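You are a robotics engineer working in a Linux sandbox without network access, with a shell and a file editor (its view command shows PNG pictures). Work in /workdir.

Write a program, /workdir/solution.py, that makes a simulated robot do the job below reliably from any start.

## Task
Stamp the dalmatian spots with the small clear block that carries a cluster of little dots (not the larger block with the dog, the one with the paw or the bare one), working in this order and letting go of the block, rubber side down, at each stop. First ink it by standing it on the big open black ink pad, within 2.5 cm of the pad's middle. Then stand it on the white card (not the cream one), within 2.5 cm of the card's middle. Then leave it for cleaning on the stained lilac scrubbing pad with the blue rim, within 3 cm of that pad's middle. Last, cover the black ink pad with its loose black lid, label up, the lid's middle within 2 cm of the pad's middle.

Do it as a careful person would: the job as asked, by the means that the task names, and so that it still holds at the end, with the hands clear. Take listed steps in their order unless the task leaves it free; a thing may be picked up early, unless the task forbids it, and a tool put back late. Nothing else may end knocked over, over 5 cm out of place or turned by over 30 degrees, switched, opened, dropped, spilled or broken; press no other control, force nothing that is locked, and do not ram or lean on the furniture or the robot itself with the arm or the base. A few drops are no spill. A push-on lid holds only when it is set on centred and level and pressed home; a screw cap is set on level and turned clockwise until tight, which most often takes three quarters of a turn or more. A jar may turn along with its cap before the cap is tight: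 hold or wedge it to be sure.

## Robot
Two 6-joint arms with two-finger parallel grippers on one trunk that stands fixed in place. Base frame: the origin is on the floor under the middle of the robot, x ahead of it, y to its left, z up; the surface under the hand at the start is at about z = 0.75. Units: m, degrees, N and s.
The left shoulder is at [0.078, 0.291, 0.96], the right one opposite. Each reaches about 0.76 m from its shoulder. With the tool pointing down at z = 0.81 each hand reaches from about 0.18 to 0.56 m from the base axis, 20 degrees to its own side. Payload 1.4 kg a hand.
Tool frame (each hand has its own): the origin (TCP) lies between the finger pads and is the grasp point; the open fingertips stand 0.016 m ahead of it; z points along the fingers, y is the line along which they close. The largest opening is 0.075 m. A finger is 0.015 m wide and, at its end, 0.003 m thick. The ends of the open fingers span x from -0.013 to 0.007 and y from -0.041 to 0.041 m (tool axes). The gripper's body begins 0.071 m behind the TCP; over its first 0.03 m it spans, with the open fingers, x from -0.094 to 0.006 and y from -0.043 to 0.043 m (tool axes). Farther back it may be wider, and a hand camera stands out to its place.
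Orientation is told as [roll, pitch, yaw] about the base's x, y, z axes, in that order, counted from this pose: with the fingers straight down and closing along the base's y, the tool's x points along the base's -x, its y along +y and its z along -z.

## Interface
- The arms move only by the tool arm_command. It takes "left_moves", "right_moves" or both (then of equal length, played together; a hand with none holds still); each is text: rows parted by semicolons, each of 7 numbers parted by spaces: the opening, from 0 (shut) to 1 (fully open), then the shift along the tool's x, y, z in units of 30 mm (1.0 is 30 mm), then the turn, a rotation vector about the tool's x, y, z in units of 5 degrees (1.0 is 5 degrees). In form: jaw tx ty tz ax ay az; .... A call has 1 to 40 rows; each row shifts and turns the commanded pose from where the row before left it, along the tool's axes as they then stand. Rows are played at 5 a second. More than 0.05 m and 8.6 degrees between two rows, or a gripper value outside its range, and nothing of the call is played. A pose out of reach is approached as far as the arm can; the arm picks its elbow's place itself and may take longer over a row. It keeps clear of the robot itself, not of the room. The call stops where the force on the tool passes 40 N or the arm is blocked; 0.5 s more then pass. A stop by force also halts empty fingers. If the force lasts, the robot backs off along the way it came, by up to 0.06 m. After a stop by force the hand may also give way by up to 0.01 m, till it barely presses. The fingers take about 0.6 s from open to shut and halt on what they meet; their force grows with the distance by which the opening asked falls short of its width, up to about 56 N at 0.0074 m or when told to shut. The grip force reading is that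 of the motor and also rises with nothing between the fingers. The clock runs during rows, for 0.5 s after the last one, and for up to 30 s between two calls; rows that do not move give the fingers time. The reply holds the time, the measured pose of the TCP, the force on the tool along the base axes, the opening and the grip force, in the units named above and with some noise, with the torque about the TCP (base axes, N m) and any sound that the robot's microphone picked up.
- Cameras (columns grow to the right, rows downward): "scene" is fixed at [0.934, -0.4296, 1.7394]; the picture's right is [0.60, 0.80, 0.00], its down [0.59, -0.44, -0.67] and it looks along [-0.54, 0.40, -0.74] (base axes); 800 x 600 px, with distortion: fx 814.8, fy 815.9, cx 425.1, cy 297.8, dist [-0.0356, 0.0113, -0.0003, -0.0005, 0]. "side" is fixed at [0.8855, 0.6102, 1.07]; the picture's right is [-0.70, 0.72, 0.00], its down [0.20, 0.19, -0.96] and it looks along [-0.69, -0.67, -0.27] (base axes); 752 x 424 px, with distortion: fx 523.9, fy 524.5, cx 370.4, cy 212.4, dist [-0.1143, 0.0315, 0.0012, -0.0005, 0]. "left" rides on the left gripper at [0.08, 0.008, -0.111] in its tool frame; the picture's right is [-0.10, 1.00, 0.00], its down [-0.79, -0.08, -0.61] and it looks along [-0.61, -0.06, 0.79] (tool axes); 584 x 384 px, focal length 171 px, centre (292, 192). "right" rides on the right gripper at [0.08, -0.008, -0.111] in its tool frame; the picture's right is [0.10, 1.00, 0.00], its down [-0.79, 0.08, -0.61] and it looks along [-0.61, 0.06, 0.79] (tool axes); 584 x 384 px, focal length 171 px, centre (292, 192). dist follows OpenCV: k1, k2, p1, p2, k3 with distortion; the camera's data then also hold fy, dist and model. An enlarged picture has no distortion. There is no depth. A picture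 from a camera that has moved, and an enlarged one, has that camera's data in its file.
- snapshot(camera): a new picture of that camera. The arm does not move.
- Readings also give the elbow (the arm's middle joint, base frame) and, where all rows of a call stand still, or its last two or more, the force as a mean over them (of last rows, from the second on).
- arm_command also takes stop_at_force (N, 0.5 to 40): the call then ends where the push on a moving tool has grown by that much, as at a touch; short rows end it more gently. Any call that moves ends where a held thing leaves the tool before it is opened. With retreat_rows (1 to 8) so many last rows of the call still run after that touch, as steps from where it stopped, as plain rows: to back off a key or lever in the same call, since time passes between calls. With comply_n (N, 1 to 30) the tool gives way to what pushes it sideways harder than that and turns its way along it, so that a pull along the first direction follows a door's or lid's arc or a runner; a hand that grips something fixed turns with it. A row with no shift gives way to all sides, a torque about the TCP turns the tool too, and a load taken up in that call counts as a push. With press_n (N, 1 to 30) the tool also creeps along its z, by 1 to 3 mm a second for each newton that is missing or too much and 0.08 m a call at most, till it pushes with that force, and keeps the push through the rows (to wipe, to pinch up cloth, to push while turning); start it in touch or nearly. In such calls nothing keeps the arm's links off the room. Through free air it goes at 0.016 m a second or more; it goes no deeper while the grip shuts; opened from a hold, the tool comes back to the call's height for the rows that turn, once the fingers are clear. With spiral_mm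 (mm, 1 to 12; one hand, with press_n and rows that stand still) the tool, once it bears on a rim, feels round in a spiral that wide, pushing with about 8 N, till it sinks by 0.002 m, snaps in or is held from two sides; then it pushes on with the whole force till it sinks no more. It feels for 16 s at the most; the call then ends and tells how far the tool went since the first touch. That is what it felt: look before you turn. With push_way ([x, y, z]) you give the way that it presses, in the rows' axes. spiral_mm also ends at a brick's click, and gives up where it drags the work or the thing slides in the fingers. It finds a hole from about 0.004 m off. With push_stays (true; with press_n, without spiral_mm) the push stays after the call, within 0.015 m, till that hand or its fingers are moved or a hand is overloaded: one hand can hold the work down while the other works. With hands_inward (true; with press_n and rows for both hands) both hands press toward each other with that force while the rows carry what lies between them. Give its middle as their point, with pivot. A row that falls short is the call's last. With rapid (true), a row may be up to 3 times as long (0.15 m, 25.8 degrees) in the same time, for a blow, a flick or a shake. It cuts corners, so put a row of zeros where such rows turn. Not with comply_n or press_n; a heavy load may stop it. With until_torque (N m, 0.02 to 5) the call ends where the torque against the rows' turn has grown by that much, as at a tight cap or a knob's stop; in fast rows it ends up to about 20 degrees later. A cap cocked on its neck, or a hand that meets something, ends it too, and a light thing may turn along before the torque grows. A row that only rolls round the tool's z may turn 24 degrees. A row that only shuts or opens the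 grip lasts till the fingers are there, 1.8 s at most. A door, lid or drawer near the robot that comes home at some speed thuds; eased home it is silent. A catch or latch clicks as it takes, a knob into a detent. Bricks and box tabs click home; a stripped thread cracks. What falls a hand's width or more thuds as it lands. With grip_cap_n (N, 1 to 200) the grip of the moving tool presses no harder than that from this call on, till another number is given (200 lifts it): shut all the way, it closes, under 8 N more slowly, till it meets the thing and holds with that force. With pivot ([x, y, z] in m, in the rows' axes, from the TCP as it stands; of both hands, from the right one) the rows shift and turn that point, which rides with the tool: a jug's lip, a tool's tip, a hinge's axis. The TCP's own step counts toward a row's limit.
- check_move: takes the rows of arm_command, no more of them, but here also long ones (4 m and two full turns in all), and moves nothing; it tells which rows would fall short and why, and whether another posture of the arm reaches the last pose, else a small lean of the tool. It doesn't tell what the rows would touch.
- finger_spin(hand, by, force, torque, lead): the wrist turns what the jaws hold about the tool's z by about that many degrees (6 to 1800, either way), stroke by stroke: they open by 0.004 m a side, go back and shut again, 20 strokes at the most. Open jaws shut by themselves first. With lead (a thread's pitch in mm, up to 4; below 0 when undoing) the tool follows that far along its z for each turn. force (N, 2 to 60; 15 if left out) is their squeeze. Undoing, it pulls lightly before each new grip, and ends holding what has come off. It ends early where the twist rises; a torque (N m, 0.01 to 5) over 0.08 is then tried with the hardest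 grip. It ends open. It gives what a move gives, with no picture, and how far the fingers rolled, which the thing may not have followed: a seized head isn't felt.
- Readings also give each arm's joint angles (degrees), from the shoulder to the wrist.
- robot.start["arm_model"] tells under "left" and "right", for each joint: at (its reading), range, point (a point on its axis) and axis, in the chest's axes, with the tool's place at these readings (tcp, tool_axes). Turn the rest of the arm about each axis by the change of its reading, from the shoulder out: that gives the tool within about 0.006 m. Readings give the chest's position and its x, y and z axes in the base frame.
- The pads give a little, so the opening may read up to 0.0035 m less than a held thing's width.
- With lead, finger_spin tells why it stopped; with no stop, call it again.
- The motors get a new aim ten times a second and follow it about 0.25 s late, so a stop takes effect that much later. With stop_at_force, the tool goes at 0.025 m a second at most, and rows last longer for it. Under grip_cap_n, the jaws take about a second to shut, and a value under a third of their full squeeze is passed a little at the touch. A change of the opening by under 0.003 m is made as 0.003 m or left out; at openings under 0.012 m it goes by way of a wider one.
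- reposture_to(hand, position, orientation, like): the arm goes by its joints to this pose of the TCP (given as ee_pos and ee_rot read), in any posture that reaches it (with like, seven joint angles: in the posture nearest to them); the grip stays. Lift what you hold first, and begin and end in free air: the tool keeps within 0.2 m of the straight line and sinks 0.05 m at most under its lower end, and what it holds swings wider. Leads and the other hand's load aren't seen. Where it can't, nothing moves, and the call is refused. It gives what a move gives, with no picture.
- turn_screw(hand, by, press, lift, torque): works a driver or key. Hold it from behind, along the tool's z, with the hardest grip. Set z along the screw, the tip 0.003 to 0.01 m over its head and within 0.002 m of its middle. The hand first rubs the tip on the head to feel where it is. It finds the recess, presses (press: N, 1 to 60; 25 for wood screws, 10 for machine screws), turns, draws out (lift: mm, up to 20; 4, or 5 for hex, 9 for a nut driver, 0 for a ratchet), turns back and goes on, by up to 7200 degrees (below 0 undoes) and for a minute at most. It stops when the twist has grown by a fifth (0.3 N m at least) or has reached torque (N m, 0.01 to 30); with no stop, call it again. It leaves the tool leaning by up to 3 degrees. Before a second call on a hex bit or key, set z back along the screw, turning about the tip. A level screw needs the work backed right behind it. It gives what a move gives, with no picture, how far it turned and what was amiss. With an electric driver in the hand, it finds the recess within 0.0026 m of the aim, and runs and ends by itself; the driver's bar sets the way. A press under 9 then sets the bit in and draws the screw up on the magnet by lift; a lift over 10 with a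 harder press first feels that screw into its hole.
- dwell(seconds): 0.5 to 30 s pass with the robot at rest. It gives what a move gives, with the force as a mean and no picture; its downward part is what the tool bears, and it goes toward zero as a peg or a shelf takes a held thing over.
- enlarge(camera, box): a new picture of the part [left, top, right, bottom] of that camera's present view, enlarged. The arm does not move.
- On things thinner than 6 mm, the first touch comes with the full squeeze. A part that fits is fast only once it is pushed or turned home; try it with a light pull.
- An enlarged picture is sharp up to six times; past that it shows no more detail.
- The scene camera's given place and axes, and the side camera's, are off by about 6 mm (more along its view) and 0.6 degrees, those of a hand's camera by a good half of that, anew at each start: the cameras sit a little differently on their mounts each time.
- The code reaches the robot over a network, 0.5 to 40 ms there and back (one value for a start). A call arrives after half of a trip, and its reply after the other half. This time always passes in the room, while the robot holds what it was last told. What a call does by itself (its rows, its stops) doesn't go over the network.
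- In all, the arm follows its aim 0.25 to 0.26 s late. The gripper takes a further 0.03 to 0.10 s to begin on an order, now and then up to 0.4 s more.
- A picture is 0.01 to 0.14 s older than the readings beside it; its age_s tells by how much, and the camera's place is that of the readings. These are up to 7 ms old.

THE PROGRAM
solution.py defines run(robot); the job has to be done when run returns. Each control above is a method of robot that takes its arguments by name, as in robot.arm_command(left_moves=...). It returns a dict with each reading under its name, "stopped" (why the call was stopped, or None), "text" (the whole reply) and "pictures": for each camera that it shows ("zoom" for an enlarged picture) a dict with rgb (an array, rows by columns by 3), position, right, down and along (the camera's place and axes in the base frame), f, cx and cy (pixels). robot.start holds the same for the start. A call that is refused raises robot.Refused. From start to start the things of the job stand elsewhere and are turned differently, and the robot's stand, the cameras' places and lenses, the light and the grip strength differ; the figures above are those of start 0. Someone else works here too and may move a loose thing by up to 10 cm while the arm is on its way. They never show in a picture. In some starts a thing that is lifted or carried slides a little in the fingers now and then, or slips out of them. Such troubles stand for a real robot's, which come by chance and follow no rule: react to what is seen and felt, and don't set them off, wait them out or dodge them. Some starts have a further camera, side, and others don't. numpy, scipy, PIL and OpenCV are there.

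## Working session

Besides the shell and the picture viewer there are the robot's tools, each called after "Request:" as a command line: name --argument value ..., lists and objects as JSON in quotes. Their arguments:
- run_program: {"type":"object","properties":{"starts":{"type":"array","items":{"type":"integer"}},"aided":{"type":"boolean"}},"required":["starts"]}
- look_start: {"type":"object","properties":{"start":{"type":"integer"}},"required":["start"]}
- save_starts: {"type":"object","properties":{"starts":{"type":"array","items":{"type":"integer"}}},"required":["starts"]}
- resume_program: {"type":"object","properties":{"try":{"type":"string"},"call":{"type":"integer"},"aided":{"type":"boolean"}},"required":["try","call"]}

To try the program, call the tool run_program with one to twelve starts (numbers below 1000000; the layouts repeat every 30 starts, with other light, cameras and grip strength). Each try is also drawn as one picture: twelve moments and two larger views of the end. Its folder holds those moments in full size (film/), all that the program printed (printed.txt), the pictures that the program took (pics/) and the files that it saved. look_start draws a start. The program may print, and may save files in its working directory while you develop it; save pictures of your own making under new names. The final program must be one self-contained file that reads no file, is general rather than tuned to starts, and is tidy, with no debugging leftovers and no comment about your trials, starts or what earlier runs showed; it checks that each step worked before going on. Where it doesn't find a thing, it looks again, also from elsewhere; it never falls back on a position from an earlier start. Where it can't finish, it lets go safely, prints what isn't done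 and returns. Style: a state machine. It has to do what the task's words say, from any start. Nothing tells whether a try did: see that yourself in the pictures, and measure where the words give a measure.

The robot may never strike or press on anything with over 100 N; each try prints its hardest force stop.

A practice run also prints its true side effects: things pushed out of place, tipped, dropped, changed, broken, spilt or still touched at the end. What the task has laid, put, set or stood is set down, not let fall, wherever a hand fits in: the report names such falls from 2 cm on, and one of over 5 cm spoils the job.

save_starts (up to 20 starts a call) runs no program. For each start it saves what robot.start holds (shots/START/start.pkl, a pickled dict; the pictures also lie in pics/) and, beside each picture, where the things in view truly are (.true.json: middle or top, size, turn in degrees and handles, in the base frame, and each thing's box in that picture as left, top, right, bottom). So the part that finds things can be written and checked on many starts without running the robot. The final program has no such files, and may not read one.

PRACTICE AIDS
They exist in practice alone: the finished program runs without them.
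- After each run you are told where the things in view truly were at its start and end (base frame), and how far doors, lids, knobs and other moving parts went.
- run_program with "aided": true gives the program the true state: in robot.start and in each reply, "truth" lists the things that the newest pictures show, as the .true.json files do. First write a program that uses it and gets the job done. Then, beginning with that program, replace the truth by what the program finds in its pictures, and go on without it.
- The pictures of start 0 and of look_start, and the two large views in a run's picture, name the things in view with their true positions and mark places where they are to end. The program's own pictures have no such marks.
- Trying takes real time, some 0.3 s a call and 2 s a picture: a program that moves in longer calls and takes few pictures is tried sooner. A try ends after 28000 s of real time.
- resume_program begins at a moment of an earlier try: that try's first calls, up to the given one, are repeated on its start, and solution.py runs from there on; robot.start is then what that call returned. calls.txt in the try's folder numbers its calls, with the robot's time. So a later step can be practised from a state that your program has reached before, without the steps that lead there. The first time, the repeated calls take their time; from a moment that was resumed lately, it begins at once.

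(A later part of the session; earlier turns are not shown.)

Request:
run_program --starts '[30,32,33,34]' --aided true

```text
start 30: the program ran to its end; ended at 225 s after 178 calls; force stops 0; side effects: none; picture: runs/015_start30/film.png
truly, at the start (base frame, m): small acrylic block middle [0.546, -0.013, 0.762], turned 31.0 degrees; black ink pad middle [0.394, -0.054, 0.757], turned -55.0 degrees; white card scrap middle [0.583, 0.161, 0.75], its own corners [[0.541, 0.215, 0.75], [0.541, 0.107, 0.75], [0.625, 0.106, 0.75], [0.625, 0.214, 0.75]], 100% lying open; stamp scrubbing pad middle [0.285, 0.239, 0.757], turned 89.0 degrees; black ink pad lid middle [0.25, -0.107, 0.755], turned -90.0 degrees
truly, at the end (base frame, m): small acrylic block middle [0.282, 0.24, 0.776], turned -1.0 degrees; black ink pad middle [0.393, -0.054, 0.757], turned -55.0 degrees; white card scrap middle [0.582, 0.161, 0.75], its own corners [[0.54, 0.215, 0.75], [0.54, 0.107, 0.75], [0.624, 0.106, 0.75], [0.624, 0.214, 0.75]], 100% lying open; stamp scrubbing pad middle [0.285, 0.239, 0.757], turned 89.0 degrees; black ink pad lid middle [0.414, -0.038, 0.763], turned -54.0 degrees; mister pump head middle [0.65, -0.425, 0.861], slid to -0.0 (shut 0.0, open 0.005); heat tool switch middle [0.583, -0.551, 0.806], slid to 0.0 (shut 0.0, open 0.014); heat tool middle [0.572, -0.55, 0.775], turned -90.0 degrees; stamp cleaner mister middle [0.65, -0.425, 0.799], turned -90.0 degrees; stamping platform lid middle [0.545, 0.59, 0.764], turned to -0.3 degrees (shut 0.0, open 180.0); stamping platform middle [0.549, 0.59, 0.759], turned -90.0 degrees; bowl stamp middle [0.644, -0.265, 0.756], turned -90.0 degrees; sponge middle [0.53, -0.645, 0.766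]; stamp case lid middle [0.669, -0.265, 0.766], turned to -0.0 degrees (shut 0.0, open 178.0); stamp case middle [0.667, -0.265, 0.754], turned -90.0 degrees; heart stamp middle [0.688, -0.305, 0.756], turned -90.0 degrees
truly, parts that move: stamping platform lid turns from 0 (shut) to 180 (open) degrees: -0.3 at the start, -0.3 to -0.3 on the way, -0.3 at the end; mister pump head slides from 0 (shut) to 5 (open) mm: -0 at the start, -0 to -0 on the way, -0 at the end; heat tool switch slides from 0 (shut) to 14 (open) mm: 0 at the start, 0 to 0 on the way, 0 at the end; stamp case lid turns from 0 (shut) to 178 (open) degrees: -0 at the start, -0 to -0 on the way, -0 at the end
Not done: covering the ink pad

start 32: the program ran to its end; ended at 291 s after 228 calls; force stops 0; side effects: none; picture: runs/015_start32/film.png
truly, at the start (base frame, m): small acrylic block middle [0.669, -0.127, 0.762], turned -93.0 degrees; black ink pad middle [0.519, -0.019, 0.757], turned 107.0 degrees; white card scrap middle [0.633, 0.061, 0.75], its own corners [[0.591, 0.115, 0.75], [0.591, 0.007, 0.75], [0.675, 0.006, 0.75], [0.675, 0.114, 0.75]], 100% lying open; stamp scrubbing pad middle [0.422, 0.226, 0.757], turned -74.0 degrees; black ink pad lid middle [0.31, -0.191, 0.755], turned -90.0 degrees
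truly, at the end (base frame, m): small acrylic block middle [0.423, 0.226, 0.776], turned -14.0 degrees; black ink pad middle [0.528, -0.017, 0.757], turned 111.0 degrees; white card scrap middle [0.634, 0.061, 0.75], its own corners [[0.592, 0.115, 0.75], [0.592, 0.007, 0.75], [0.676, 0.007, 0.75], [0.676, 0.115, 0.75]], 100% lying open; stamp scrubbing pad middle [0.424, 0.226, 0.757], turned -73.0 degrees; black ink pad lid middle [0.545, -0.063, 0.763], turned -68.0 degrees; stamping platform lid middle [0.595, 0.49, 0.764], turned to -0.3 degrees (shut 0.0, open 180.0); stamping platform middle [0.599, 0.49, 0.759], turned -90.0 degrees; woof word stamp middle [0.615, 0.485, 0.76], turned 90.0 degrees; bowl stamp middle [0.694, -0.365, 0.756], turned -90.0 degrees; mister pump head middle [0.7, -0.525, 0.861], slid to -0.0 (shut 0.0, open 0.005)
truly, parts that move: stamping platform lid turns from 0 (shut) to 180 (open) degrees: -0.3 at the start, -0.3 to -0.3 on the way, -0.3 at the end; mister pump head slides from 0 (shut) to 5 (open) mm: -0 at the start, -0 to -0 on the way, -0 at the end; stamp case lid turns from 0 (shut) to 178 (open) degrees: -0 at the start, -0 to -0 on the way, -0 at the end
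Not done: covering the ink pad

start 33: the program ran to its end; ended at 608 s after 490 calls; force stops 0; side effects: none; picture: runs/015_start33/film.png
truly, at the start (base frame, m): small acrylic block middle [0.502, -0.011, 0.762], turned 168.0 degrees; black ink pad middle [0.397, -0.011, 0.757], turned 119.0 degrees; white card scrap middle [0.583, 0.06, 0.75], its own corners [[0.541, 0.115, 0.75], [0.541, 0.007, 0.75], [0.625, 0.006, 0.75], [0.625, 0.114, 0.75]], 100% lying open; stamp scrubbing pad middle [0.317, 0.215, 0.757], turned -152.0 degrees; black ink pad lid middle [0.454, -0.223, 0.755], turned -90.0 degrees; stamping platform lid middle [0.545, 0.49, 0.764], turned to -0.3 degrees (shut 0.0, open 180.0); stamping platform middle [0.549, 0.49, 0.759], turned -90.0 degrees; woof word stamp middle [0.565, 0.485, 0.76], turned 90.0 degrees; dog stamp middle [0.672, -0.052, 0.769], turned -90.0 degrees; large acrylic block middle [0.673, -0.053, 0.758], turned 90.0 degrees; bowl stamp middle [0.644, -0.365, 0.756], turned -90.0 degrees; stamp case lid middle [0.669, -0.365, 0.766], turned to -0.0 degrees (shut 0.0, open 178.0); bone stamp middle [0.69, -0.323, 0.756], turned -90.0 degrees; stamp case middle [0.667, -0.365, 0.754], turned -90.0 degrees; kraft card offcut middle [0.725, 0.41, 0.75], its own corners [[0.731, 0.45, 0.75], [0.688, 0.395, 0.75], [0.719, 0.37, 0.75], [0.762, 0.425, 0.75]], 100% lying open; heart stamp middle [0.688, -0.405, 0.756], turned -90.0 degrees
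truly, at the end (base frame, m): small acrylic block middle [0.316, 0.216, 0.776], turned 44.0 degrees; black ink pad middle [0.397, -0.013, 0.757], turned 118.0 degrees; white card scrap middle [0.584, 0.06, 0.75], its own corners [[0.542, 0.115, 0.75], [0.541, 0.007, 0.75], [0.625, 0.006, 0.75], [0.626, 0.114, 0.75]], 100% lying open; stamp scrubbing pad middle [0.317, 0.215, 0.757], turned -152.0 degrees; black ink pad lid middle [0.397, -0.013, 0.762], turned -62.0 degrees; stamping platform lid middle [0.545, 0.49, 0.764], turned to -0.3 degrees (shut 0.0, open 180.0); stamping platform middle [0.549, 0.49, 0.759], turned -90.0 degrees; woof word stamp middle [0.565, 0.485, 0.76], turned 90.0 degrees; mister pump head middle [0.65, -0.525, 0.861], slid to -0.0 (shut 0.0, open 0.005); bowl stamp middle [0.644, -0.365, 0.756], turned -90.0 degrees; stamp case lid middle [0.669, -0.365, 0.766], turned to -0.0 degrees (shut 0.0, open 178.0); stamp cleaner mister middle [0.65, -0.525, 0.799], turned -90.0 degrees; stamp case middle [0.667, -0.365, 0.754], turned -90.0 degrees; heat tool switch middle [0.583, -0.651, 0.806], slid to 0.0 (shut 0.0, open 0.014); cream card middle [0.49, 0.68, 0.75], its own corners [[0.45, 0.73, 0.75], [0.457, 0.625, 0.75], [0.531, 0.63, 0.75], [0.523, 0.735, 0.75]], 100% lying open; bone stamp middle [0.69, -0.323, 0.756], turned -90.0 degrees
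truly, parts that move: stamping platform lid turns from 0 (shut) to 180 (open) degrees: -0.3 at the start, -0.3 to -0.3 on the way, -0.3 at the end; stamp case lid turns from 0 (shut) to 178 (open) degrees: -0 at the start, -0 to -0 on the way, -0 at the end; mister pump head slides from 0 (shut) to 5 (open) mm: -0 at the start, -0 to -0 on the way, -0 at the end; heat tool switch slides from 0 (shut) to 14 (open) mm: 0 at the start, 0 to 0 on the way, 0 at the end
Trouble: stopped in row 6 (left hand): the held thing left the tool; the commanded pose is now the measured one
Trouble: stopped in row 8 (left hand): the held thing left the tool; the commanded pose is now the measured one

start 34: the program ran to its end; ended at 435 s after 374 calls; force stops 0; side effects: none; picture: runs/015_start34/film.png
truly, at the start (base frame, m): small acrylic block middle [0.62, -0.031, 0.762], turned 79.0 degrees; black ink pad middle [0.429, -0.143, 0.757], turned 112.0 degrees; white card scrap middle [0.633, 0.11, 0.75], its own corners [[0.591, 0.165, 0.75], [0.591, 0.057, 0.75], [0.675, 0.056, 0.75], [0.675, 0.164, 0.75]], 100% lying open; stamp scrubbing pad middle [0.403, 0.19, 0.757], turned -176.0 degrees; black ink pad lid middle [0.529, -0.227, 0.755], turned -90.0 degrees; bowl stamp middle [0.694, -0.315, 0.756], turned -90.0 degrees; stamp case lid middle [0.719, -0.315, 0.766], turned to -0.0 degrees (shut 0.0, open 178.0); stamp case middle [0.717, -0.315, 0.754], turned -90.0 degrees; bone stamp middle [0.74, -0.273, 0.756], turned -90.0 degrees; mister pump head middle [0.7, -0.475, 0.861], slid to -0.0 (shut 0.0, open 0.005); heart stamp middle [0.738, -0.355, 0.756], turned -90.0 degrees; dog stamp middle [0.722, -0.002, 0.769], turned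 -90.0 degrees; large acrylic block middle [0.723, -0.003, 0.758], turned 90.0 degrees; stamp cleaner mister middle [0.7, -0.475, 0.799], turned -90.0 degrees
truly, at the end (base frame, m): small acrylic block middle [0.404, 0.191, 0.776], turned 162.0 degrees; black ink pad middle [0.429, -0.151, 0.757], turned 114.0 degrees; white card scrap middle [0.633, 0.09, 0.75], its own corners [[0.59, 0.143, 0.75], [0.593, 0.035, 0.75], [0.677, 0.037, 0.75], [0.674, 0.145, 0.75]], 100% lying open; stamp scrubbing pad middle [0.405, 0.189, 0.757], turned -176.0 degrees; black ink pad lid middle [0.406, -0.067, 0.763], turned -67.0 degrees; stamping platform lid middle [0.595, 0.54, 0.764], turned to -0.3 degrees (shut 0.0, open 180.0); stamping platform middle [0.599, 0.54, 0.759], turned -90.0 degrees; mister pump head middle [0.7, -0.475, 0.861], slid to -0.0 (shut 0.0, open 0.005); heat tool switch middle [0.633, -0.601, 0.806], slid to 0.0 (shut 0.0, open 0.014)
truly, parts that move: stamp case lid turns from 0 (shut) to 178 (open) degrees: -0 at the start, -0 to -0 on the way, -0 at the end; mister pump head slides from 0 (shut) to 5 (open) mm: -0 at the start, -0 to -0 on the way, -0 at the end; stamping platform lid turns from 0 (shut) to 180 (open) degrees: -0.3 at the start, -0.3 to -0.3 on the way, -0.3 at the end; heat tool switch slides from 0 (shut) to 14 (open) mm: 0 at the start, 0 to 0 on the way, 0 at the end
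Not done: covering the ink pad
```

```bash
cd /workdir; ls; wc -l src/*.py dev/*.py; python dev/sumry.py 015
```

```text
dev
pics
runs
shots
solution.py
src
src_v1
start0
view
   309 src/a_geom.py
   606 src/b_see.py
   163 src/c_arm.py
   583 src/d_job.py
    16 dev/common.py
    46 dev/dots0.py
    23 dev/exp1.py
    34 dev/exp2.py
    38 dev/exp_lid.py
    15 dev/fing.py
    15 dev/fing2.py
    53 dev/fing3.py
    26 dev/fit0.py
    60 dev/fit1.py
    26 dev/fit2.py
    43 dev/fit3.py
    39 dev/fit4.py
    39 dev/fit5.py
    34 dev/fit6.py
    34 dev/kin.py
    57 dev/lib0.py
  1661 dev/sol.py
    19 dev/stress.py
    13 dev/sumry.py
    14 dev/t_back.py
    16 dev/t_bias.py
    33 dev/t_cover.py
    18 dev/t_dbg.py
    24 dev/t_gal.py
    29 dev/t_half.py
    12 dev/t_lab.py
    26 dev/t_lag.py
    23 dev/t_lean.py
    21 dev/t_pat.py
    15 dev/t_pat2.py
    28 dev/t_plan.py
    18 dev/t_print.py
    25 dev/t_ring.py
    26 dev/t_rise.py
    10 dev/t_start.py
    18 dev/t_stiff.py
    28 dev/tri.py
    27 dev/views.py
    78 dev/wrap.py
  4441 total
015_start30 Sv.SEARCH.agcRECOVER.SEARCH.agcsv.agpcsv.agpcsv.aDRAG.iagcRECOVER.SEARCH.a.GIVEUP Not done: covering the ink pad | 
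   0rt10:-4,-2 z0.777 0   1lt20:-3,2 z0.762 0   2lt20:-3,1 z0.776 0
015_start32 Sv.SEARCH.agcRECOVER.SEARCH.a.agcsv.agpcsv.agpcsv.iagcRECOVER.SEARCH.aDRAG.SEARCH.aDRAG.GIVEUP Not done: covering the ink pad | 
   0rt20:2,8 z0.777 0   1lt40:-1,3 z0.762 1   2lt35:-1,0 z0.776 0
015_start33 Sv.SEARCH.agc!RECOVER.SEARCH.agcRECOVER.SEARCH.a.SEARCH.agcsv.agpc!RECOVER.SEARCH.agcsv.agpcRECOVER.SEARCH.agcsv.iagcRECOVER.SEARCH.aDRAG.aDRAG.aDRAG.aDRAG.aDRAG.aDRAG.aDRAG.aDRAG.aDRAG.aDRAG.ia.iagcsv.Rv. Trouble: stopped in row 6 (left hand): the held thing left the tool; the commanded pose is now the measured one | Trouble: stopped in row 8 (left hand): the held thing left the tool; the commanded pose is now the measured one | 
   0rt0:2,-7 z0.777 0   1lt25:-3,3 z0.762 0   2lt0:-1,1 z0.776 0   3lt0:0,0 z0.762 0
015_start34 Sv.SEARCH.agcRECOVER.SEARCH.ag.SEARCH.agcsv.agpcRECOVER.SEARCH.agcsv.agpcsv.iagcRECOVER.SEARCH.aDRAG.aDRAG.aDRAG.aDRAG.a.aDRAG.a.SEARCH.aDRAG.aDRAG.aDRAG.aDRAG.GIVEUP Not done: covering the ink pad | 
   0rt10:-11,-14 z0.776 7   1lt40:2,3 z0.762 2   2lt35:-1,2 z0.776 0
```

```bash
cd /workdir; cat src/d_job.py
```

```text
# ---------------------------------------------------------------- planning

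Step = namedtuple("Step", "thing goal within words")
STEPS = (Step("block", "pad", 0.025, "inking the block on the black pad"),
         Step("block", "card", 0.025, "stamping the white card"),
         Step("block", "scrub", 0.03, "leaving the block on the scrubbing pad"),
         Step("lid", "pad", 0.02, "covering the ink pad"))
Grip = namedtuple("Grip", "tip_height open_gap least most force drag_gap")
GRIPS = {"block": Grip(0.005, 0.067, 0.035, 0.052, 30, 0.02), "lid": Grip(0.0025, FULL_GAP, 0.058, 0.071, 20, 0.036)}
HOVER, CARRY, TOUCH, DRAG_DEPTH = 0.055, 0.033, 0.002, 0.006
STAMPING_FORCE, LID_FORCE = 8, 5
# A way to move a thing: the hand, its tilt, its yaw against the thing's own, and at the goal the thing's
# offset from the middle and the hand's yaw against the goal's own. With no goal they give a place on the desk.
Transfer = namedtuple("Transfer", "side tilt grip_yaw goal offset goal_yaw")
# A way to drag a thing by its top: the hand, its tilt, its yaw against the thing's own,
# where it touches from the thing's middle, and the shift.
Drag = namedtuple("Drag", "side tilt grip_yaw touch shift")


def raised(station, by):
    return station + np.array([0, 0, by, 0, 0])


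def grip_station(thing, place, level, yaw, tilt):
    """The station of a hand that holds the thing by its middle; the arguments broadcast."""
    ahead = 0.002 * np.cos(tilt) + 0.01 * np.sin(tilt)
    return np.stack(np.broadcast_arrays(
        place[..., 0] - ahead * np.cos(yaw), place[..., 1] - ahead * np.sin(yaw),
        level + GRIPS[thing].tip_height + tip_depth(tilt), yaw, tilt), axis=-1)


def ring(radius, count):
    return radius * heading(np.arange(count) * 2 * np.pi / count)[:, :2]


def onto_top(thing):
    """How far above its grip the hand touches the thing's top with its fingertips."""
    return SHAPES[thing].height - GRIPS[thing].tip_height


def goal_level(thing, goal):
    if goal is None:
        return TABLE
    return TABLE + (LID_SEAT if thing == "lid" else SHAPES[goal].height)


def cheapest(costs):
    """The index of the least cost, or None if all are infinite."""
    return np.unravel_index(costs.argmin(), costs.shape) if np.isfinite(costs.min()) else None


class Planner:
    """Chooses hand, tilt and yaws so that this step and the later ones are well within reach."""

    TILTS = np.radians([-20, -10, 0, 10, 15, 20, 25, 30, 35, 40, 45])
    ALL_YAWS = np.radians(np.arange(0, 360, 7.5))
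    YAWS = {"block": ALL_YAWS, "lid": np.radians([0, 180, -10, 10, 170, 190])}
    GRIP_YAWS = {"block": np.radians([0, 90, 180, 270]), "lid": np.radians([0, 180])}
    IN_PLACE = np.zeros((1, 2))
    OFFSETS = {"block": np.vstack([IN_PLACE, ring(0.012, 8)]), "lid": IN_PLACE}
    SHIFTS = np.vstack([ring(length, 16) for length in (0.015, 0.03, 0.045, 0.06, 0.08, 0.1)])
    TOUCHES = np.array([(0, 0), (0.012, 0), (0.022, 0), (-0.012, 0)])
    SPOTS = np.array([(x, y) for x in np.arange(0.3, 0.55, 0.04) for y in np.arange(-0.28, 0.29, 0.04)])
    DETOUR = 20

    def __init__(self, world, arms):
        self.world, self.arms = world, arms
        self.failed = Counter()

    def hand_room(self, stations, gap, ignore):
        """How far the fingers and the camera stay from the other things."""
        hand = np.vstack([finger[2:7] for finger in finger_points(gap)] + [CAMERA_BOX])
        points = stations[..., None, :3] + hand @ np.swapaxes(tool_axes(stations), -1, -2)
        room = np.full(stations.shape[:-1], 1.0)
        for name in self.world.known - {"card", *ignore}:
            top = self.world.level(name) + SHAPES[name].height
            beside = SHAPES[name].distance(self.world.pose(name), points)
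            room = np.minimum(room, np.maximum(beside, points[..., 2] - top).min(axis=-1))
        return room

    def thing_room(self, thing, places, yaw):
        """How far the thing would stay from the other things at each of these places."""
        foot = places[:, None] + placed(SHAPES[thing].foot, (0, 0, yaw), 0)[:, :2]
        return np.min([SHAPES[name].distance(self.world.pose(name), foot).min(axis=-1)
                       for name in self.world.ever_seen - {thing}], axis=0)

    def strain(self, side, stations, gap, ignore):
        """A cost that grows as a station nears any limit, and is infinite beyond one."""
        margins = [(self.arms[side].body_room(stations, gap) - 0.004) / 0.008,
                   (self.hand_room(stations, gap, ignore) - 0.001) / 0.005]
        for height in (0, HOVER):
            joints, spare = self.world.readings_for(side, raised(stations, height))
            room = np.minimum(joints - JOINT_LOW, JOINT_HIGH - joints).min(axis=-1)
            margins += [(spare - 0.003) / 0.015, (room - np.radians(2)) / np.radians(8)]
        margins = np.array(margins)
        cost = np.where(margins > 0, np.exp(-np.abs(margins)), np.inf).sum(axis=0)
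        return cost + 1.5 * (stations[..., 4] / self.TILTS[-1]) ** 2

    def site_costs(self, thing, pose, level, offsets, yaws, ignore=(), gap=None):
        """Strain by hand, offset, yaw and tilt for holding the thing at that pose."""
        places, yaws = (pose[:2] + offsets)[:, None, None], (pose[2] + yaws)[:, None]
        stations = grip_station(thing, places, level, yaws, self.TILTS)
        return np.array([self.strain(side, stations, gap or GRIPS[thing].open_gap, [thing, *ignore])
                         + 0.05 * np.abs(wrap(yaws - bearing(side, places))) for side in SIDES])

    def props(self, thing):
        """What holds the lid at a slant, so that level fingers can't take it."""
        return [name for name in self.world.touching(thing) if thing == "lid" and name != "card"]

    def touches(self, thing):
        """Where to touch the thing's top for a drag, best first: a lid at a slant near its low edge."""
        pose = self.world.pose(thing)
        for name in self.props(thing):
            away = (pose - self.world.pose(name))[:2]
            line = np.linspace(0.05, 0, 26)[:, None] * away / (np.linalg.norm(away) + 1e-9)
            return line[SHAPES[thing].distance(pose, pose[:2] + line) < -0.008][:6:2]
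        return self.TOUCHES

    def pick_costs(self, thing, under_way):
        """Strain by hand, grip yaw and tilt for taking the thing; a transfer under way keeps its grip."""
        world, yaws = self.world, self.GRIP_YAWS[thing]
        costs = np.full((len(SIDES), len(yaws), len(self.TILTS)), np.inf)
        if under_way:
            costs[SIDES.index(under_way.side), yaws == under_way.grip_yaw, self.TILTS == under_way.tilt] = 0
        if under_way or self.props(thing):
            return costs
        pose = world.pose(thing)
        under = [name for name in OUTLINED if SHAPES[name].distance(world.pose(name), pose) < np.mean(LEANING)]
        failures = np.array([[self.failed[thing, side, yaw] for yaw in yaws] for side in SIDES])
        return self.site_costs(thing, pose, world.level(thing), self.IN_PLACE, yaws, under)[:, 0] + failures[..., None]

    def goal_costs(self, index):
        """Strain at this step's goal, with the best way on from there added."""
        thing, goal = STEPS[index][:2]
        offsets = self.OFFSETS[thing]
        here = self.site_costs(thing, self.world.pose(goal), goal_level(thing, goal), offsets, self.YAWS[thing], [goal])
        total = here + 70 * np.linalg.norm(offsets, axis=1)[:, None, None]
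        if thing == "lid":
            total += 2 * self.DETOUR * (np.abs(np.sin(self.YAWS[thing])) > 0.1)[:, None]
        if index + 1 < len(STEPS) and STEPS[index + 1].thing == thing:
            total = total + self.onward_costs(index + 1, here)[..., None]
        return total

    def onward_costs(self, index, site):
        """By offset and yaw of a site, the least strain of gripping the thing there anew for this step."""
        ways = len(self.GRIP_YAWS[STEPS[index].thing])
        costs = (site + self.goal_costs(index).min(axis=(1, 2), keepdims=True)).min(axis=(0, 3))
        return np.minimum(np.tile(costs.reshape(len(costs), ways, -1).min(axis=1), ways), self.DETOUR)

    def best_transfer(self, thing, under_way, goal, costs, offsets, yaws):
        best = cheapest(self.pick_costs(thing, under_way)[:, :, None, None] + costs[:, None])
        if best is None:
            return None
        side, grip, offset, yaw, tilt = best
        return Transfer(SIDES[side], self.TILTS[tilt], self.GRIP_YAWS[thing][grip], goal, offsets[offset], yaws[yaw])

    def transfer(self, index, under_way=None):
        """The best transfer straight to this step's goal, or None."""
        thing, goal = STEPS[index][:2]
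        return self.best_transfer(thing, under_way, goal, self.goal_costs(index), self.OFFSETS[thing], self.YAWS[thing])

    def relay(self, index, spots, under_way=None):
        """The best transfer to a free one of these spots on the desk from which the step can go on, or None."""
        thing, yaws = STEPS[index].thing, self.ALL_YAWS[::2]
        spots = spots[np.minimum(*(self.thing_room(thing, spots, yaw) for yaw in (0, np.pi / 2))) > 0.02]
        if len(spots) == 0:
            return None
        here = self.site_costs(thing, np.zeros(3), TABLE, spots, yaws)
        onward = self.onward_costs(index, here)
        if not under_way:
            onward[onward >= self.DETOUR] = np.inf
        way = 2 * np.linalg.norm(spots - self.world.pose(thing)[:2], axis=1)
        return self.best_transfer(thing, under_way, None, here + (onward + way[:, None])[..., None], spots, yaws)

    def drag(self, index):
        """The best drag over the desk to a place where the thing can be gripped, or None."""
        thing, shifts, yaws = STEPS[index].thing, self.SHIFTS, self.ALL_YAWS[::2]
        pose, gap = self.world.pose(thing), GRIPS[thing].drag_gap
        at_goal = self.goal_costs(index).min(axis=(1, 2))
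        if np.isinf(at_goal).all() or thing == "block" and self.world.level(thing) > TABLE + 0.004:
            return None
        grips = self.site_costs(thing, pose, TABLE, shifts, self.GRIP_YAWS[thing]).min(axis=2)
        worth = (grips + np.minimum(at_goal, self.DETOUR)[:, None]).min(axis=(0, 2))
        worth += 10 * np.linalg.norm(shifts, axis=1)
        rooms = np.array([self.thing_room(thing, pose[:2] + share * shifts, pose[2]) for share in (0, 0.3, 0.6, 1)])
        worth[np.any(rooms < np.minimum(rooms[0] - 0.002, 0.008), axis=0) | (rooms[-1] < 0.008)] = np.inf
        top, against = TABLE + onto_top(thing), self.world.touching(thing)
        across = gap / 2 * heading(pose[2] + yaws + np.pi / 2)[:, :2]
        for touch in self.touches(thing):
            tips = pose[:2] + touch + np.array([across, -across])
            on_top = np.where(SHAPES[thing].distance(pose, tips).max(axis=0) < -0.004, 0, np.inf)
            start, end = (self.site_costs(thing, pose, top, touch + offsets, yaws, against, gap)
                          for offsets in (self.IN_PLACE, shifts))
            best = cheapest(start + end + worth[:, None, None] + on_top[:, None])
            if best is not None:
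                side, shift, yaw, tilt = best
                return Drag(SIDES[side], self.TILTS[tilt], yaws[yaw], touch, shifts[shift])
        return None


# ---------------------------------------------------------------- the job

class Job:
    """The state machine: each state is a method that returns the next one."""

    PARKED = {"left": np.array([0.3, 0.35, 0.97, np.radians(-25), np.radians(20)]),
              "right": np.array([0.3, -0.35, 0.97, np.radians(25), np.radians(20)])}
    LOOKOUTS = [np.array([x, y]) for y in (-0.12, 0.12, -0.34, 0.34) for x in (0.58, 0.36)]
    MOST_TRIES, MOST_TROUBLES = 14, 20

    def __init__(self, robot):
        self.robot = robot
        self.world = World()
        self.arms = {}
        self.arms.update({side: Arm(robot, side, self.world, self.arms) for side in SIDES})
        self.eyes = Eyes(robot, self.world, self.arms)
        self.planner = Planner(self.world, self.arms)
        self.index = 0
        self.way = None
        self.planned = {}
        self.missed_at = {}
        self.sighted = self.taken_at = None
        self.laid, self.pressed, self.groped = set(), set(), set()
        self.tries, self.layings = Counter(), Counter()
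        self.reviewed = False

    def run(self):
        state, troubles = self.survey, 0
        while state:
            try:
                state = state()
            except (Interrupted, self.robot.Refused, np.linalg.LinAlgError, cv2.error) as trouble:
                print("Trouble:", trouble)
                troubles += 1
                if state == self.give_up:
                    return
                state = self.recover if troubles < self.MOST_TROUBLES else self.give_up

    # ------------------------------------------------------------ helpers

    @property
    def step(self):
        return STEPS[self.index]

    @property
    def arm(self):
        return self.arms[self.way.side]

    def cameras(self):
        """All cameras, the working hand's first."""
        working = [self.way.side] if self.way else []
        return [*working, *self.eyes.fixed[:1], *(side for side in SIDES if side not in working), *self.eyes.fixed[1:]]

    def missing(self):
        return sorted({name for step in STEPS[self.index:] for name in step[:2]} - self.world.known)

    def pick_station(self):
        thing, pose = self.step.thing, self.world.pose(self.step.thing)
        place, level = pose[:2], self.world.level(thing)
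        if isinstance(self.way, Drag):
            place, level = place + self.way.touch, TABLE
        return grip_station(thing, place, level, pose[2] + self.way.grip_yaw, self.way.tilt)

    def goal_station(self):
        way = self.way
        pose = self.world.pose(way.goal) if way.goal else np.zeros(3)
        if self.sighted:
            joints, offset = self.sighted
            pose = station_of(*self.world.true_tool(way.side, joints))[[0, 1, 3]] + offset
        return self.arm.load.station_for(pose[:2] + way.offset, goal_level(self.step.thing, way.goal),
                                         pose[2] + way.goal_yaw, way.tilt)

    def check_on(self, name):
        """Look for a thing; one that is gone from its place is lost, unless a search has found it there again."""
        world = self.world
        if name and self.eyes.look(self.cameras(), name) is False:
            if np.linalg.norm(world.pose(name)[:2] - self.missed_at.get(name, np.inf)) > 0.008:
                self.missed_at[name] = world.pose(name)[:2]
                world.lose(name, world.pose(name))

    def check_result(self, step):
        """Look for a step's thing and its goal; the lid hides its own."""
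        self.check_on(step.thing)
        if step.thing != "lid":
            self.check_on(step.goal)

    def has_moved(self, name):
        if name is None:
            return False
        change = self.world.pose(name) - self.planned[name]
        return name not in self.world.known or np.linalg.norm(change[:2]) > 0.012 or abs(wrap(change[2])) > 0.15

    def is_done(self):
        """Whether the step's thing was set down and is seen at its goal; the lid gets one more try to sit well."""
        step = self.step
        if self.index not in self.laid or not {step.thing, step.goal} <= self.world.known:
            return False
        strict = step.thing == "lid" and self.layings[self.index] < 2
        return self.world.apart(step.thing, step.goal) < step.within - (0.008 if strict else 0.005)

    def rise(self, arm, height):
        station = arm.station()
        if station[2] < height - 0.004:
            arm.move(raised(station, height - station[2]))

    def park(self, *arms):
        for arm in arms:
            if np.linalg.norm(arm.station()[:3] - self.PARKED[arm.side][:3]) > 0.04:
                self.rise(arm, TABLE + 0.09)
                arm.move(self.PARKED[arm.side], 0.04)

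    def hover(self, arm, station):
        """Bring the empty hand over a station, with the other arm out of the way."""
        self.park(*(other for other in self.arms.values() if other is not arm))
        self.rise(arm, TABLE + HOVER + 0.015)
        arm.move(raised(station, HOVER), 0.03)

    def bring_over(self, station):
        """Carry the load over a station, just above whatever lies on the way, so that it can't fall far."""
        arm, world = self.arm, self.world
        level = arm.load.pose_at(arm.station())[1]
        way = links_at(arm.side, arm.path(arm.station(), station))[0][-1]
        reach = np.hypot(*SHAPES[arm.load.name].half) + 0.015
        tops = [world.level(name) + SHAPES[name].height for name in world.known - {arm.load.name}
                if SHAPES[name].distance(world.pose(name), way).min() < reach]
        clear = max(TABLE + CARRY, max(tops, default=0) + 0.011)
        if level < clear - 0.004:
            arm.settle(raised(arm.station(), clear - level), 0.01, 0.004, tries=2)
        arm.move(raised(station, clear - arm.load.pose_at(station)[1]))

    def let_go(self, arm):
        """Open the hand where it is and lift it clear."""
        load, station = arm.load, arm.station()
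        self.world.put(load.name, load.pose_at(station)[0], [0.006, 0.006, 0.1])
        arm.relax()
        arm.load = None
        arm.set_gap(GRIPS[load.name].open_gap)
        self.rise(arm, station[2] + HOVER)

    def free_spots(self):
        return self.planner.SPOTS[self.eyes.view("scene").bare(self.planner.SPOTS)]

    def hunt(self, cameras, tiles, near=None):
        """Look for what is missing from where the hands are; True once all is found."""
        world = self.world
        self.eyes.look(cameras)
        for name in PATTERNS.keys() & self.missing():
            if name in world.ever_seen:
                likeliest = world.pose(name)
            else:
                likeliest = np.mean([world.pose(other) for other in world.known] or [np.mean(DESK, axis=1)], axis=0)
            self.eyes.sweep(cameras, name, likeliest if near is None else near, tiles)
        return not self.missing()

    # ------------------------------------------------------------ states

    def survey(self):
        """Clear the view, learn how the hands' cameras sit, and take a first look."""
        self.eyes.look(self.eyes.fixed)
        for arm in self.arms.values():
            arm.set_gap(FULL_GAP)
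            first = self.eyes.fingers(arm.side)
            arm.move(self.PARKED[arm.side], 0.04)
            arm.mount = fit_mount(arm, [first, self.eyes.fingers(arm.side)])
        self.eyes.look([*self.eyes.fixed, *SIDES])
        return self.plan

    def search(self):
        """Look for what is missing: from here, with the arms out of the way, and from above the desk.

        If all that fails for a thing that was in sight before, the fingers try once where it was.
        """
        world = self.world
        lost = [world.pose(name)[:2] for name in self.missing() if name in world.ever_seen]
        if lost and self.hunt(self.cameras()[:2], 1):
            return self.plan
        self.park(*self.arms.values())
        self.eyes.look(SIDES)
        if self.hunt(self.eyes.fixed, 12):
            return self.plan
        for place in lost + self.LOOKOUTS:
            arm = self.arms["left" if place[1] > 0 else "right"]
            angle, base = bearing(arm.side, place), ARM_BASE[arm.side]
            radius = np.clip(np.linalg.norm(place - base[:2]) - 0.03, 0.25, 0.48)
            self.hover(arm, np.r_[(base + radius * heading(angle))[:2], TABLE + 0.085, angle, np.radians(10)])
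            if self.hunt([arm.side], 9, place):
                return self.plan
        unseen = set(self.missing())
        if unseen <= self.groped or not unseen <= world.ever_seen & set(GRIPS):
            print("Not found:", ", ".join(sorted(unseen)))
            return self.give_up
        for name in unseen:
            world.put(name, world.pose(name), [0.006, 0.006, 0.1])
            world.seen(name)
            self.missed_at[name] = world.pose(name)[:2]
        self.groped |= unseen
        return self.plan

    def plan(self):
        """Move on past what is done, and choose how to go about the next step."""
        while self.index < len(STEPS) and self.is_done():
            self.index += 1
        if self.index == len(STEPS):
            return None if self.reviewed else self.review
        self.tries[self.index] += 1
        if self.tries[self.index] > self.MOST_TRIES:
            return self.give_up
        if self.missing():
            return self.search
        planner = self.planner
        self.way = planner.transfer(self.index) or planner.relay(self.index, self.free_spots()) or planner.drag(self.index)
        self.planned = {name: self.world.pose(name) for name in SHAPES}
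        self.sighted, self.reviewed = None, False
        if self.way is None:
            return self.give_up
        covering = self.step.thing == "lid" and isinstance(self.way, Transfer) and self.way.goal
        return self.sight if covering else self.approach

    def sight(self):
        """Note the pad's place as the empty hand sees it from there; the lid would hide it."""
        arm, way, world = self.arm, self.way, self.world
        pose = world.pose(way.goal)
        station = grip_station("lid", pose, goal_level("lid", way.goal), pose[2] + way.goal_yaw, way.tilt)
        arm.jaw = 1.0
        self.hover(arm, station)
        arm.move(raised(station, 0.022), 0.012)
        self.check_on(way.goal)
        self.sighted = arm.joints, world.pose(way.goal) - arm.station()[[0, 1, 3]]
        return self.plan if self.has_moved(way.goal) else self.approach

    def approach(self):
        """Bring the hand over the thing and see that it is still there."""
        arm, thing = self.arm, self.step.thing
        dragging = isinstance(self.way, Drag)
        arm.jaw = (GRIPS[thing].drag_gap if dragging else GRIPS[thing].open_gap) / FULL_GAP
        self.hover(arm, self.pick_station())
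        self.check_on(thing)
        if self.has_moved(thing) or self.has_moved(self.step.goal):
            return self.plan
        return self.drag if dragging else self.grasp

    def drag(self):
        """Draw the thing by its top to where the fingers can get round it."""
        arm, thing, world = self.arm, self.step.thing, self.world
        start = raised(self.pick_station(), onto_top(thing) - DRAG_DEPTH)
        for name in world.touching(thing):
            world.loosen(name)
        arm.settle(raised(start, 0.024), 0.004, 0.004)
        arm.move(start, 0.008)
        arm.lead_through(arm.path(start, start + np.r_[self.way.shift, 0, 0, 0]), 0.006)
        arm.relax()
        self.rise(arm, start[2] + HOVER)
        world.put(thing, world.pose(thing) + np.r_[self.way.shift, 0], [0.02, 0.02, 0.3])
        self.check_on(thing)
        return self.plan

    def grasp(self):
        """Look once more from close by, go down round the thing and close on it."""
        arm, thing, world, grip = self.arm, self.step.thing, self.world, GRIPS[self.step.thing]
        arm.settle(raised(self.pick_station(), onto_top(thing) + 0.01), 0.003, 0.004)
        self.check_on(thing)
        if self.has_moved(thing):
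            self.rise(arm, self.pick_station()[2] + HOVER)
            return self.plan
        self.planner.failed[thing, arm.side, self.way.grip_yaw] += 1
        arm.settle(raised(self.pick_station(), onto_top(thing) + 0.005), 0.0015, 0.003)
        if arm.settle(self.pick_station(), 0.002, 0.0012, tries=4)[2] < -0.6 * onto_top(thing):
            raise Interrupted(f"the fingers stand on something beside the {thing}")
        self.laid.discard(self.index)
        arm.relax()
        arm.set_gap(0, grip_cap_n=grip.force)
        if not grip.least < arm.gap < grip.most:
            raise Interrupted(f"the fingers closed to {arm.gap:.3f} m, which is not the {thing}")
        self.planner.failed[thing, arm.side, self.way.grip_yaw] -= 1
        for name in world.touching(thing):
            world.loosen(name)
        self.taken_at = arm.station()
        arm.load = Load(thing, world.pose(thing), world.level(thing), self.taken_at)
        arm.load.offset[1], arm.load.yaw = 0.0, -self.way.grip_yaw
        return self.press if thing == "block" and self.index > 0 and self.index - 1 not in self.pressed else self.carry

    def press(self):
        """Press the block, which has settled flat, onto the pad or the card before it is lifted off."""
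        if STEPS[self.index - 1].goal in self.world.touching("block"):
            self.arm.press(STAMPING_FORCE)
            self.arm.relax()
        self.pressed.add(self.index - 1)
        return self.carry

    def carry(self):
        """Bring the thing over its goal and see that the goal is still there."""
        self.bring_over(self.goal_station())
        self.check_on(self.way.goal)
        return self.aim_anew if self.has_moved(self.way.goal) else self.set_down

    def aim_anew(self):
        """Keep the grip and head for the goal's new place, or else for a free spot on the desk."""
        planner, goal = self.planner, self.step.goal
        self.tries[self.index] += 1
        self.sighted = None
        if goal not in self.world.known:
            self.bring_over(self.taken_at)
            self.eyes.look(self.cameras())
        self.world.put(self.step.thing, self.arm.load.pose_at(self.arm.station())[0], [0.006, 0.006, 0.1])
        way = goal in self.world.known and planner.transfer(self.index, self.way)
        way = way or planner.relay(self.index, self.free_spots(), self.way)
        if way is None or self.tries[self.index] > self.MOST_TRIES:
            return self.give_up
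        self.way, self.planned[goal] = way, self.world.pose(goal)
        return self.carry

    def set_down(self):
        """Look once more, lower the thing till it bears, and let go."""
        arm, thing, goal, world = self.arm, self.step.thing, self.way.goal, self.world
        arm.settle(raised(self.goal_station(), 0.016), 0.003, 0.004, tries=3)
        self.check_on(goal)
        if self.has_moved(goal):
            return self.aim_anew
        covering = thing == "lid" and goal
        if covering:
            pose, level = arm.load.pose_at(arm.station())
            seen = self.eyes.pattern(self.eyes.view(arm.side), thing, pose, 0.02, level)
            if seen and np.linalg.norm((world.pose(thing) - pose)[:2]) > 0.0035:
                arm.load = Load(thing, world.pose(thing), level, arm.station())
            arm.settle(raised(self.goal_station(), 0.009), 0.001, 0.0025)
        arm.move(raised(self.goal_station(), -TOUCH), 0.008)
        if covering:
            arm.press(LID_FORCE)
        if arm.gap < GRIPS[thing].least:
            raise Interrupted(f"the {thing} is no longer between the fingers")
        if goal:
            self.laid.add(self.index)
            self.layings[self.index] += 1
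            world.loosen(goal)
        self.let_go(arm)
        return self.verify

    def verify(self):
        """See where the thing and its goal have ended up."""
        self.check_result(self.step)
        return self.plan

    def recover(self):
        """After a move that ended early or a grip that failed: keep what is still held, else free the hand."""
        if self.way is None:
            return self.survey
        arm, thing = self.arm, self.step.thing if self.index < len(STEPS) else "block"
        arm.relax()
        arm.set_gap(arm.jaw * FULL_GAP)
        if arm.load and GRIPS[thing].least < arm.gap < GRIPS[thing].most:
            return self.aim_anew
        pose = arm.load.pose_at(arm.station())[0] if arm.load else self.world.pose(thing)
        for name in OUTLINED:
            self.world.loosen(name)
        self.world.lose(thing, pose)
        arm.load = None
        arm.set_gap(GRIPS[thing].open_gap)
        self.rise(arm, TABLE + 0.1)
        return self.plan

    def review(self):
        """With the hands clear, see that the last two steps still hold."""
        self.park(*self.arms.values())
        self.index, self.way, self.reviewed = len(STEPS) - 2, None, True
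        for step in STEPS[self.index:]:
            self.check_result(step)
        return self.plan

    def give_up(self):
        """Say what is left, set down what is held, and clear the hands."""
        print("Not done:", "; ".join(step.words for step in STEPS[self.index:]))
        for arm in self.arms.values():
            if arm.load:
                pose, level = arm.load.pose_at(arm.station())
                arm.move(raised(arm.station(), self.world.level(arm.load.name, pose) - level - TOUCH), 0.008)
                self.let_go(arm)
        self.park(*self.arms.values())


def run(robot):
    Job(robot).run()
```

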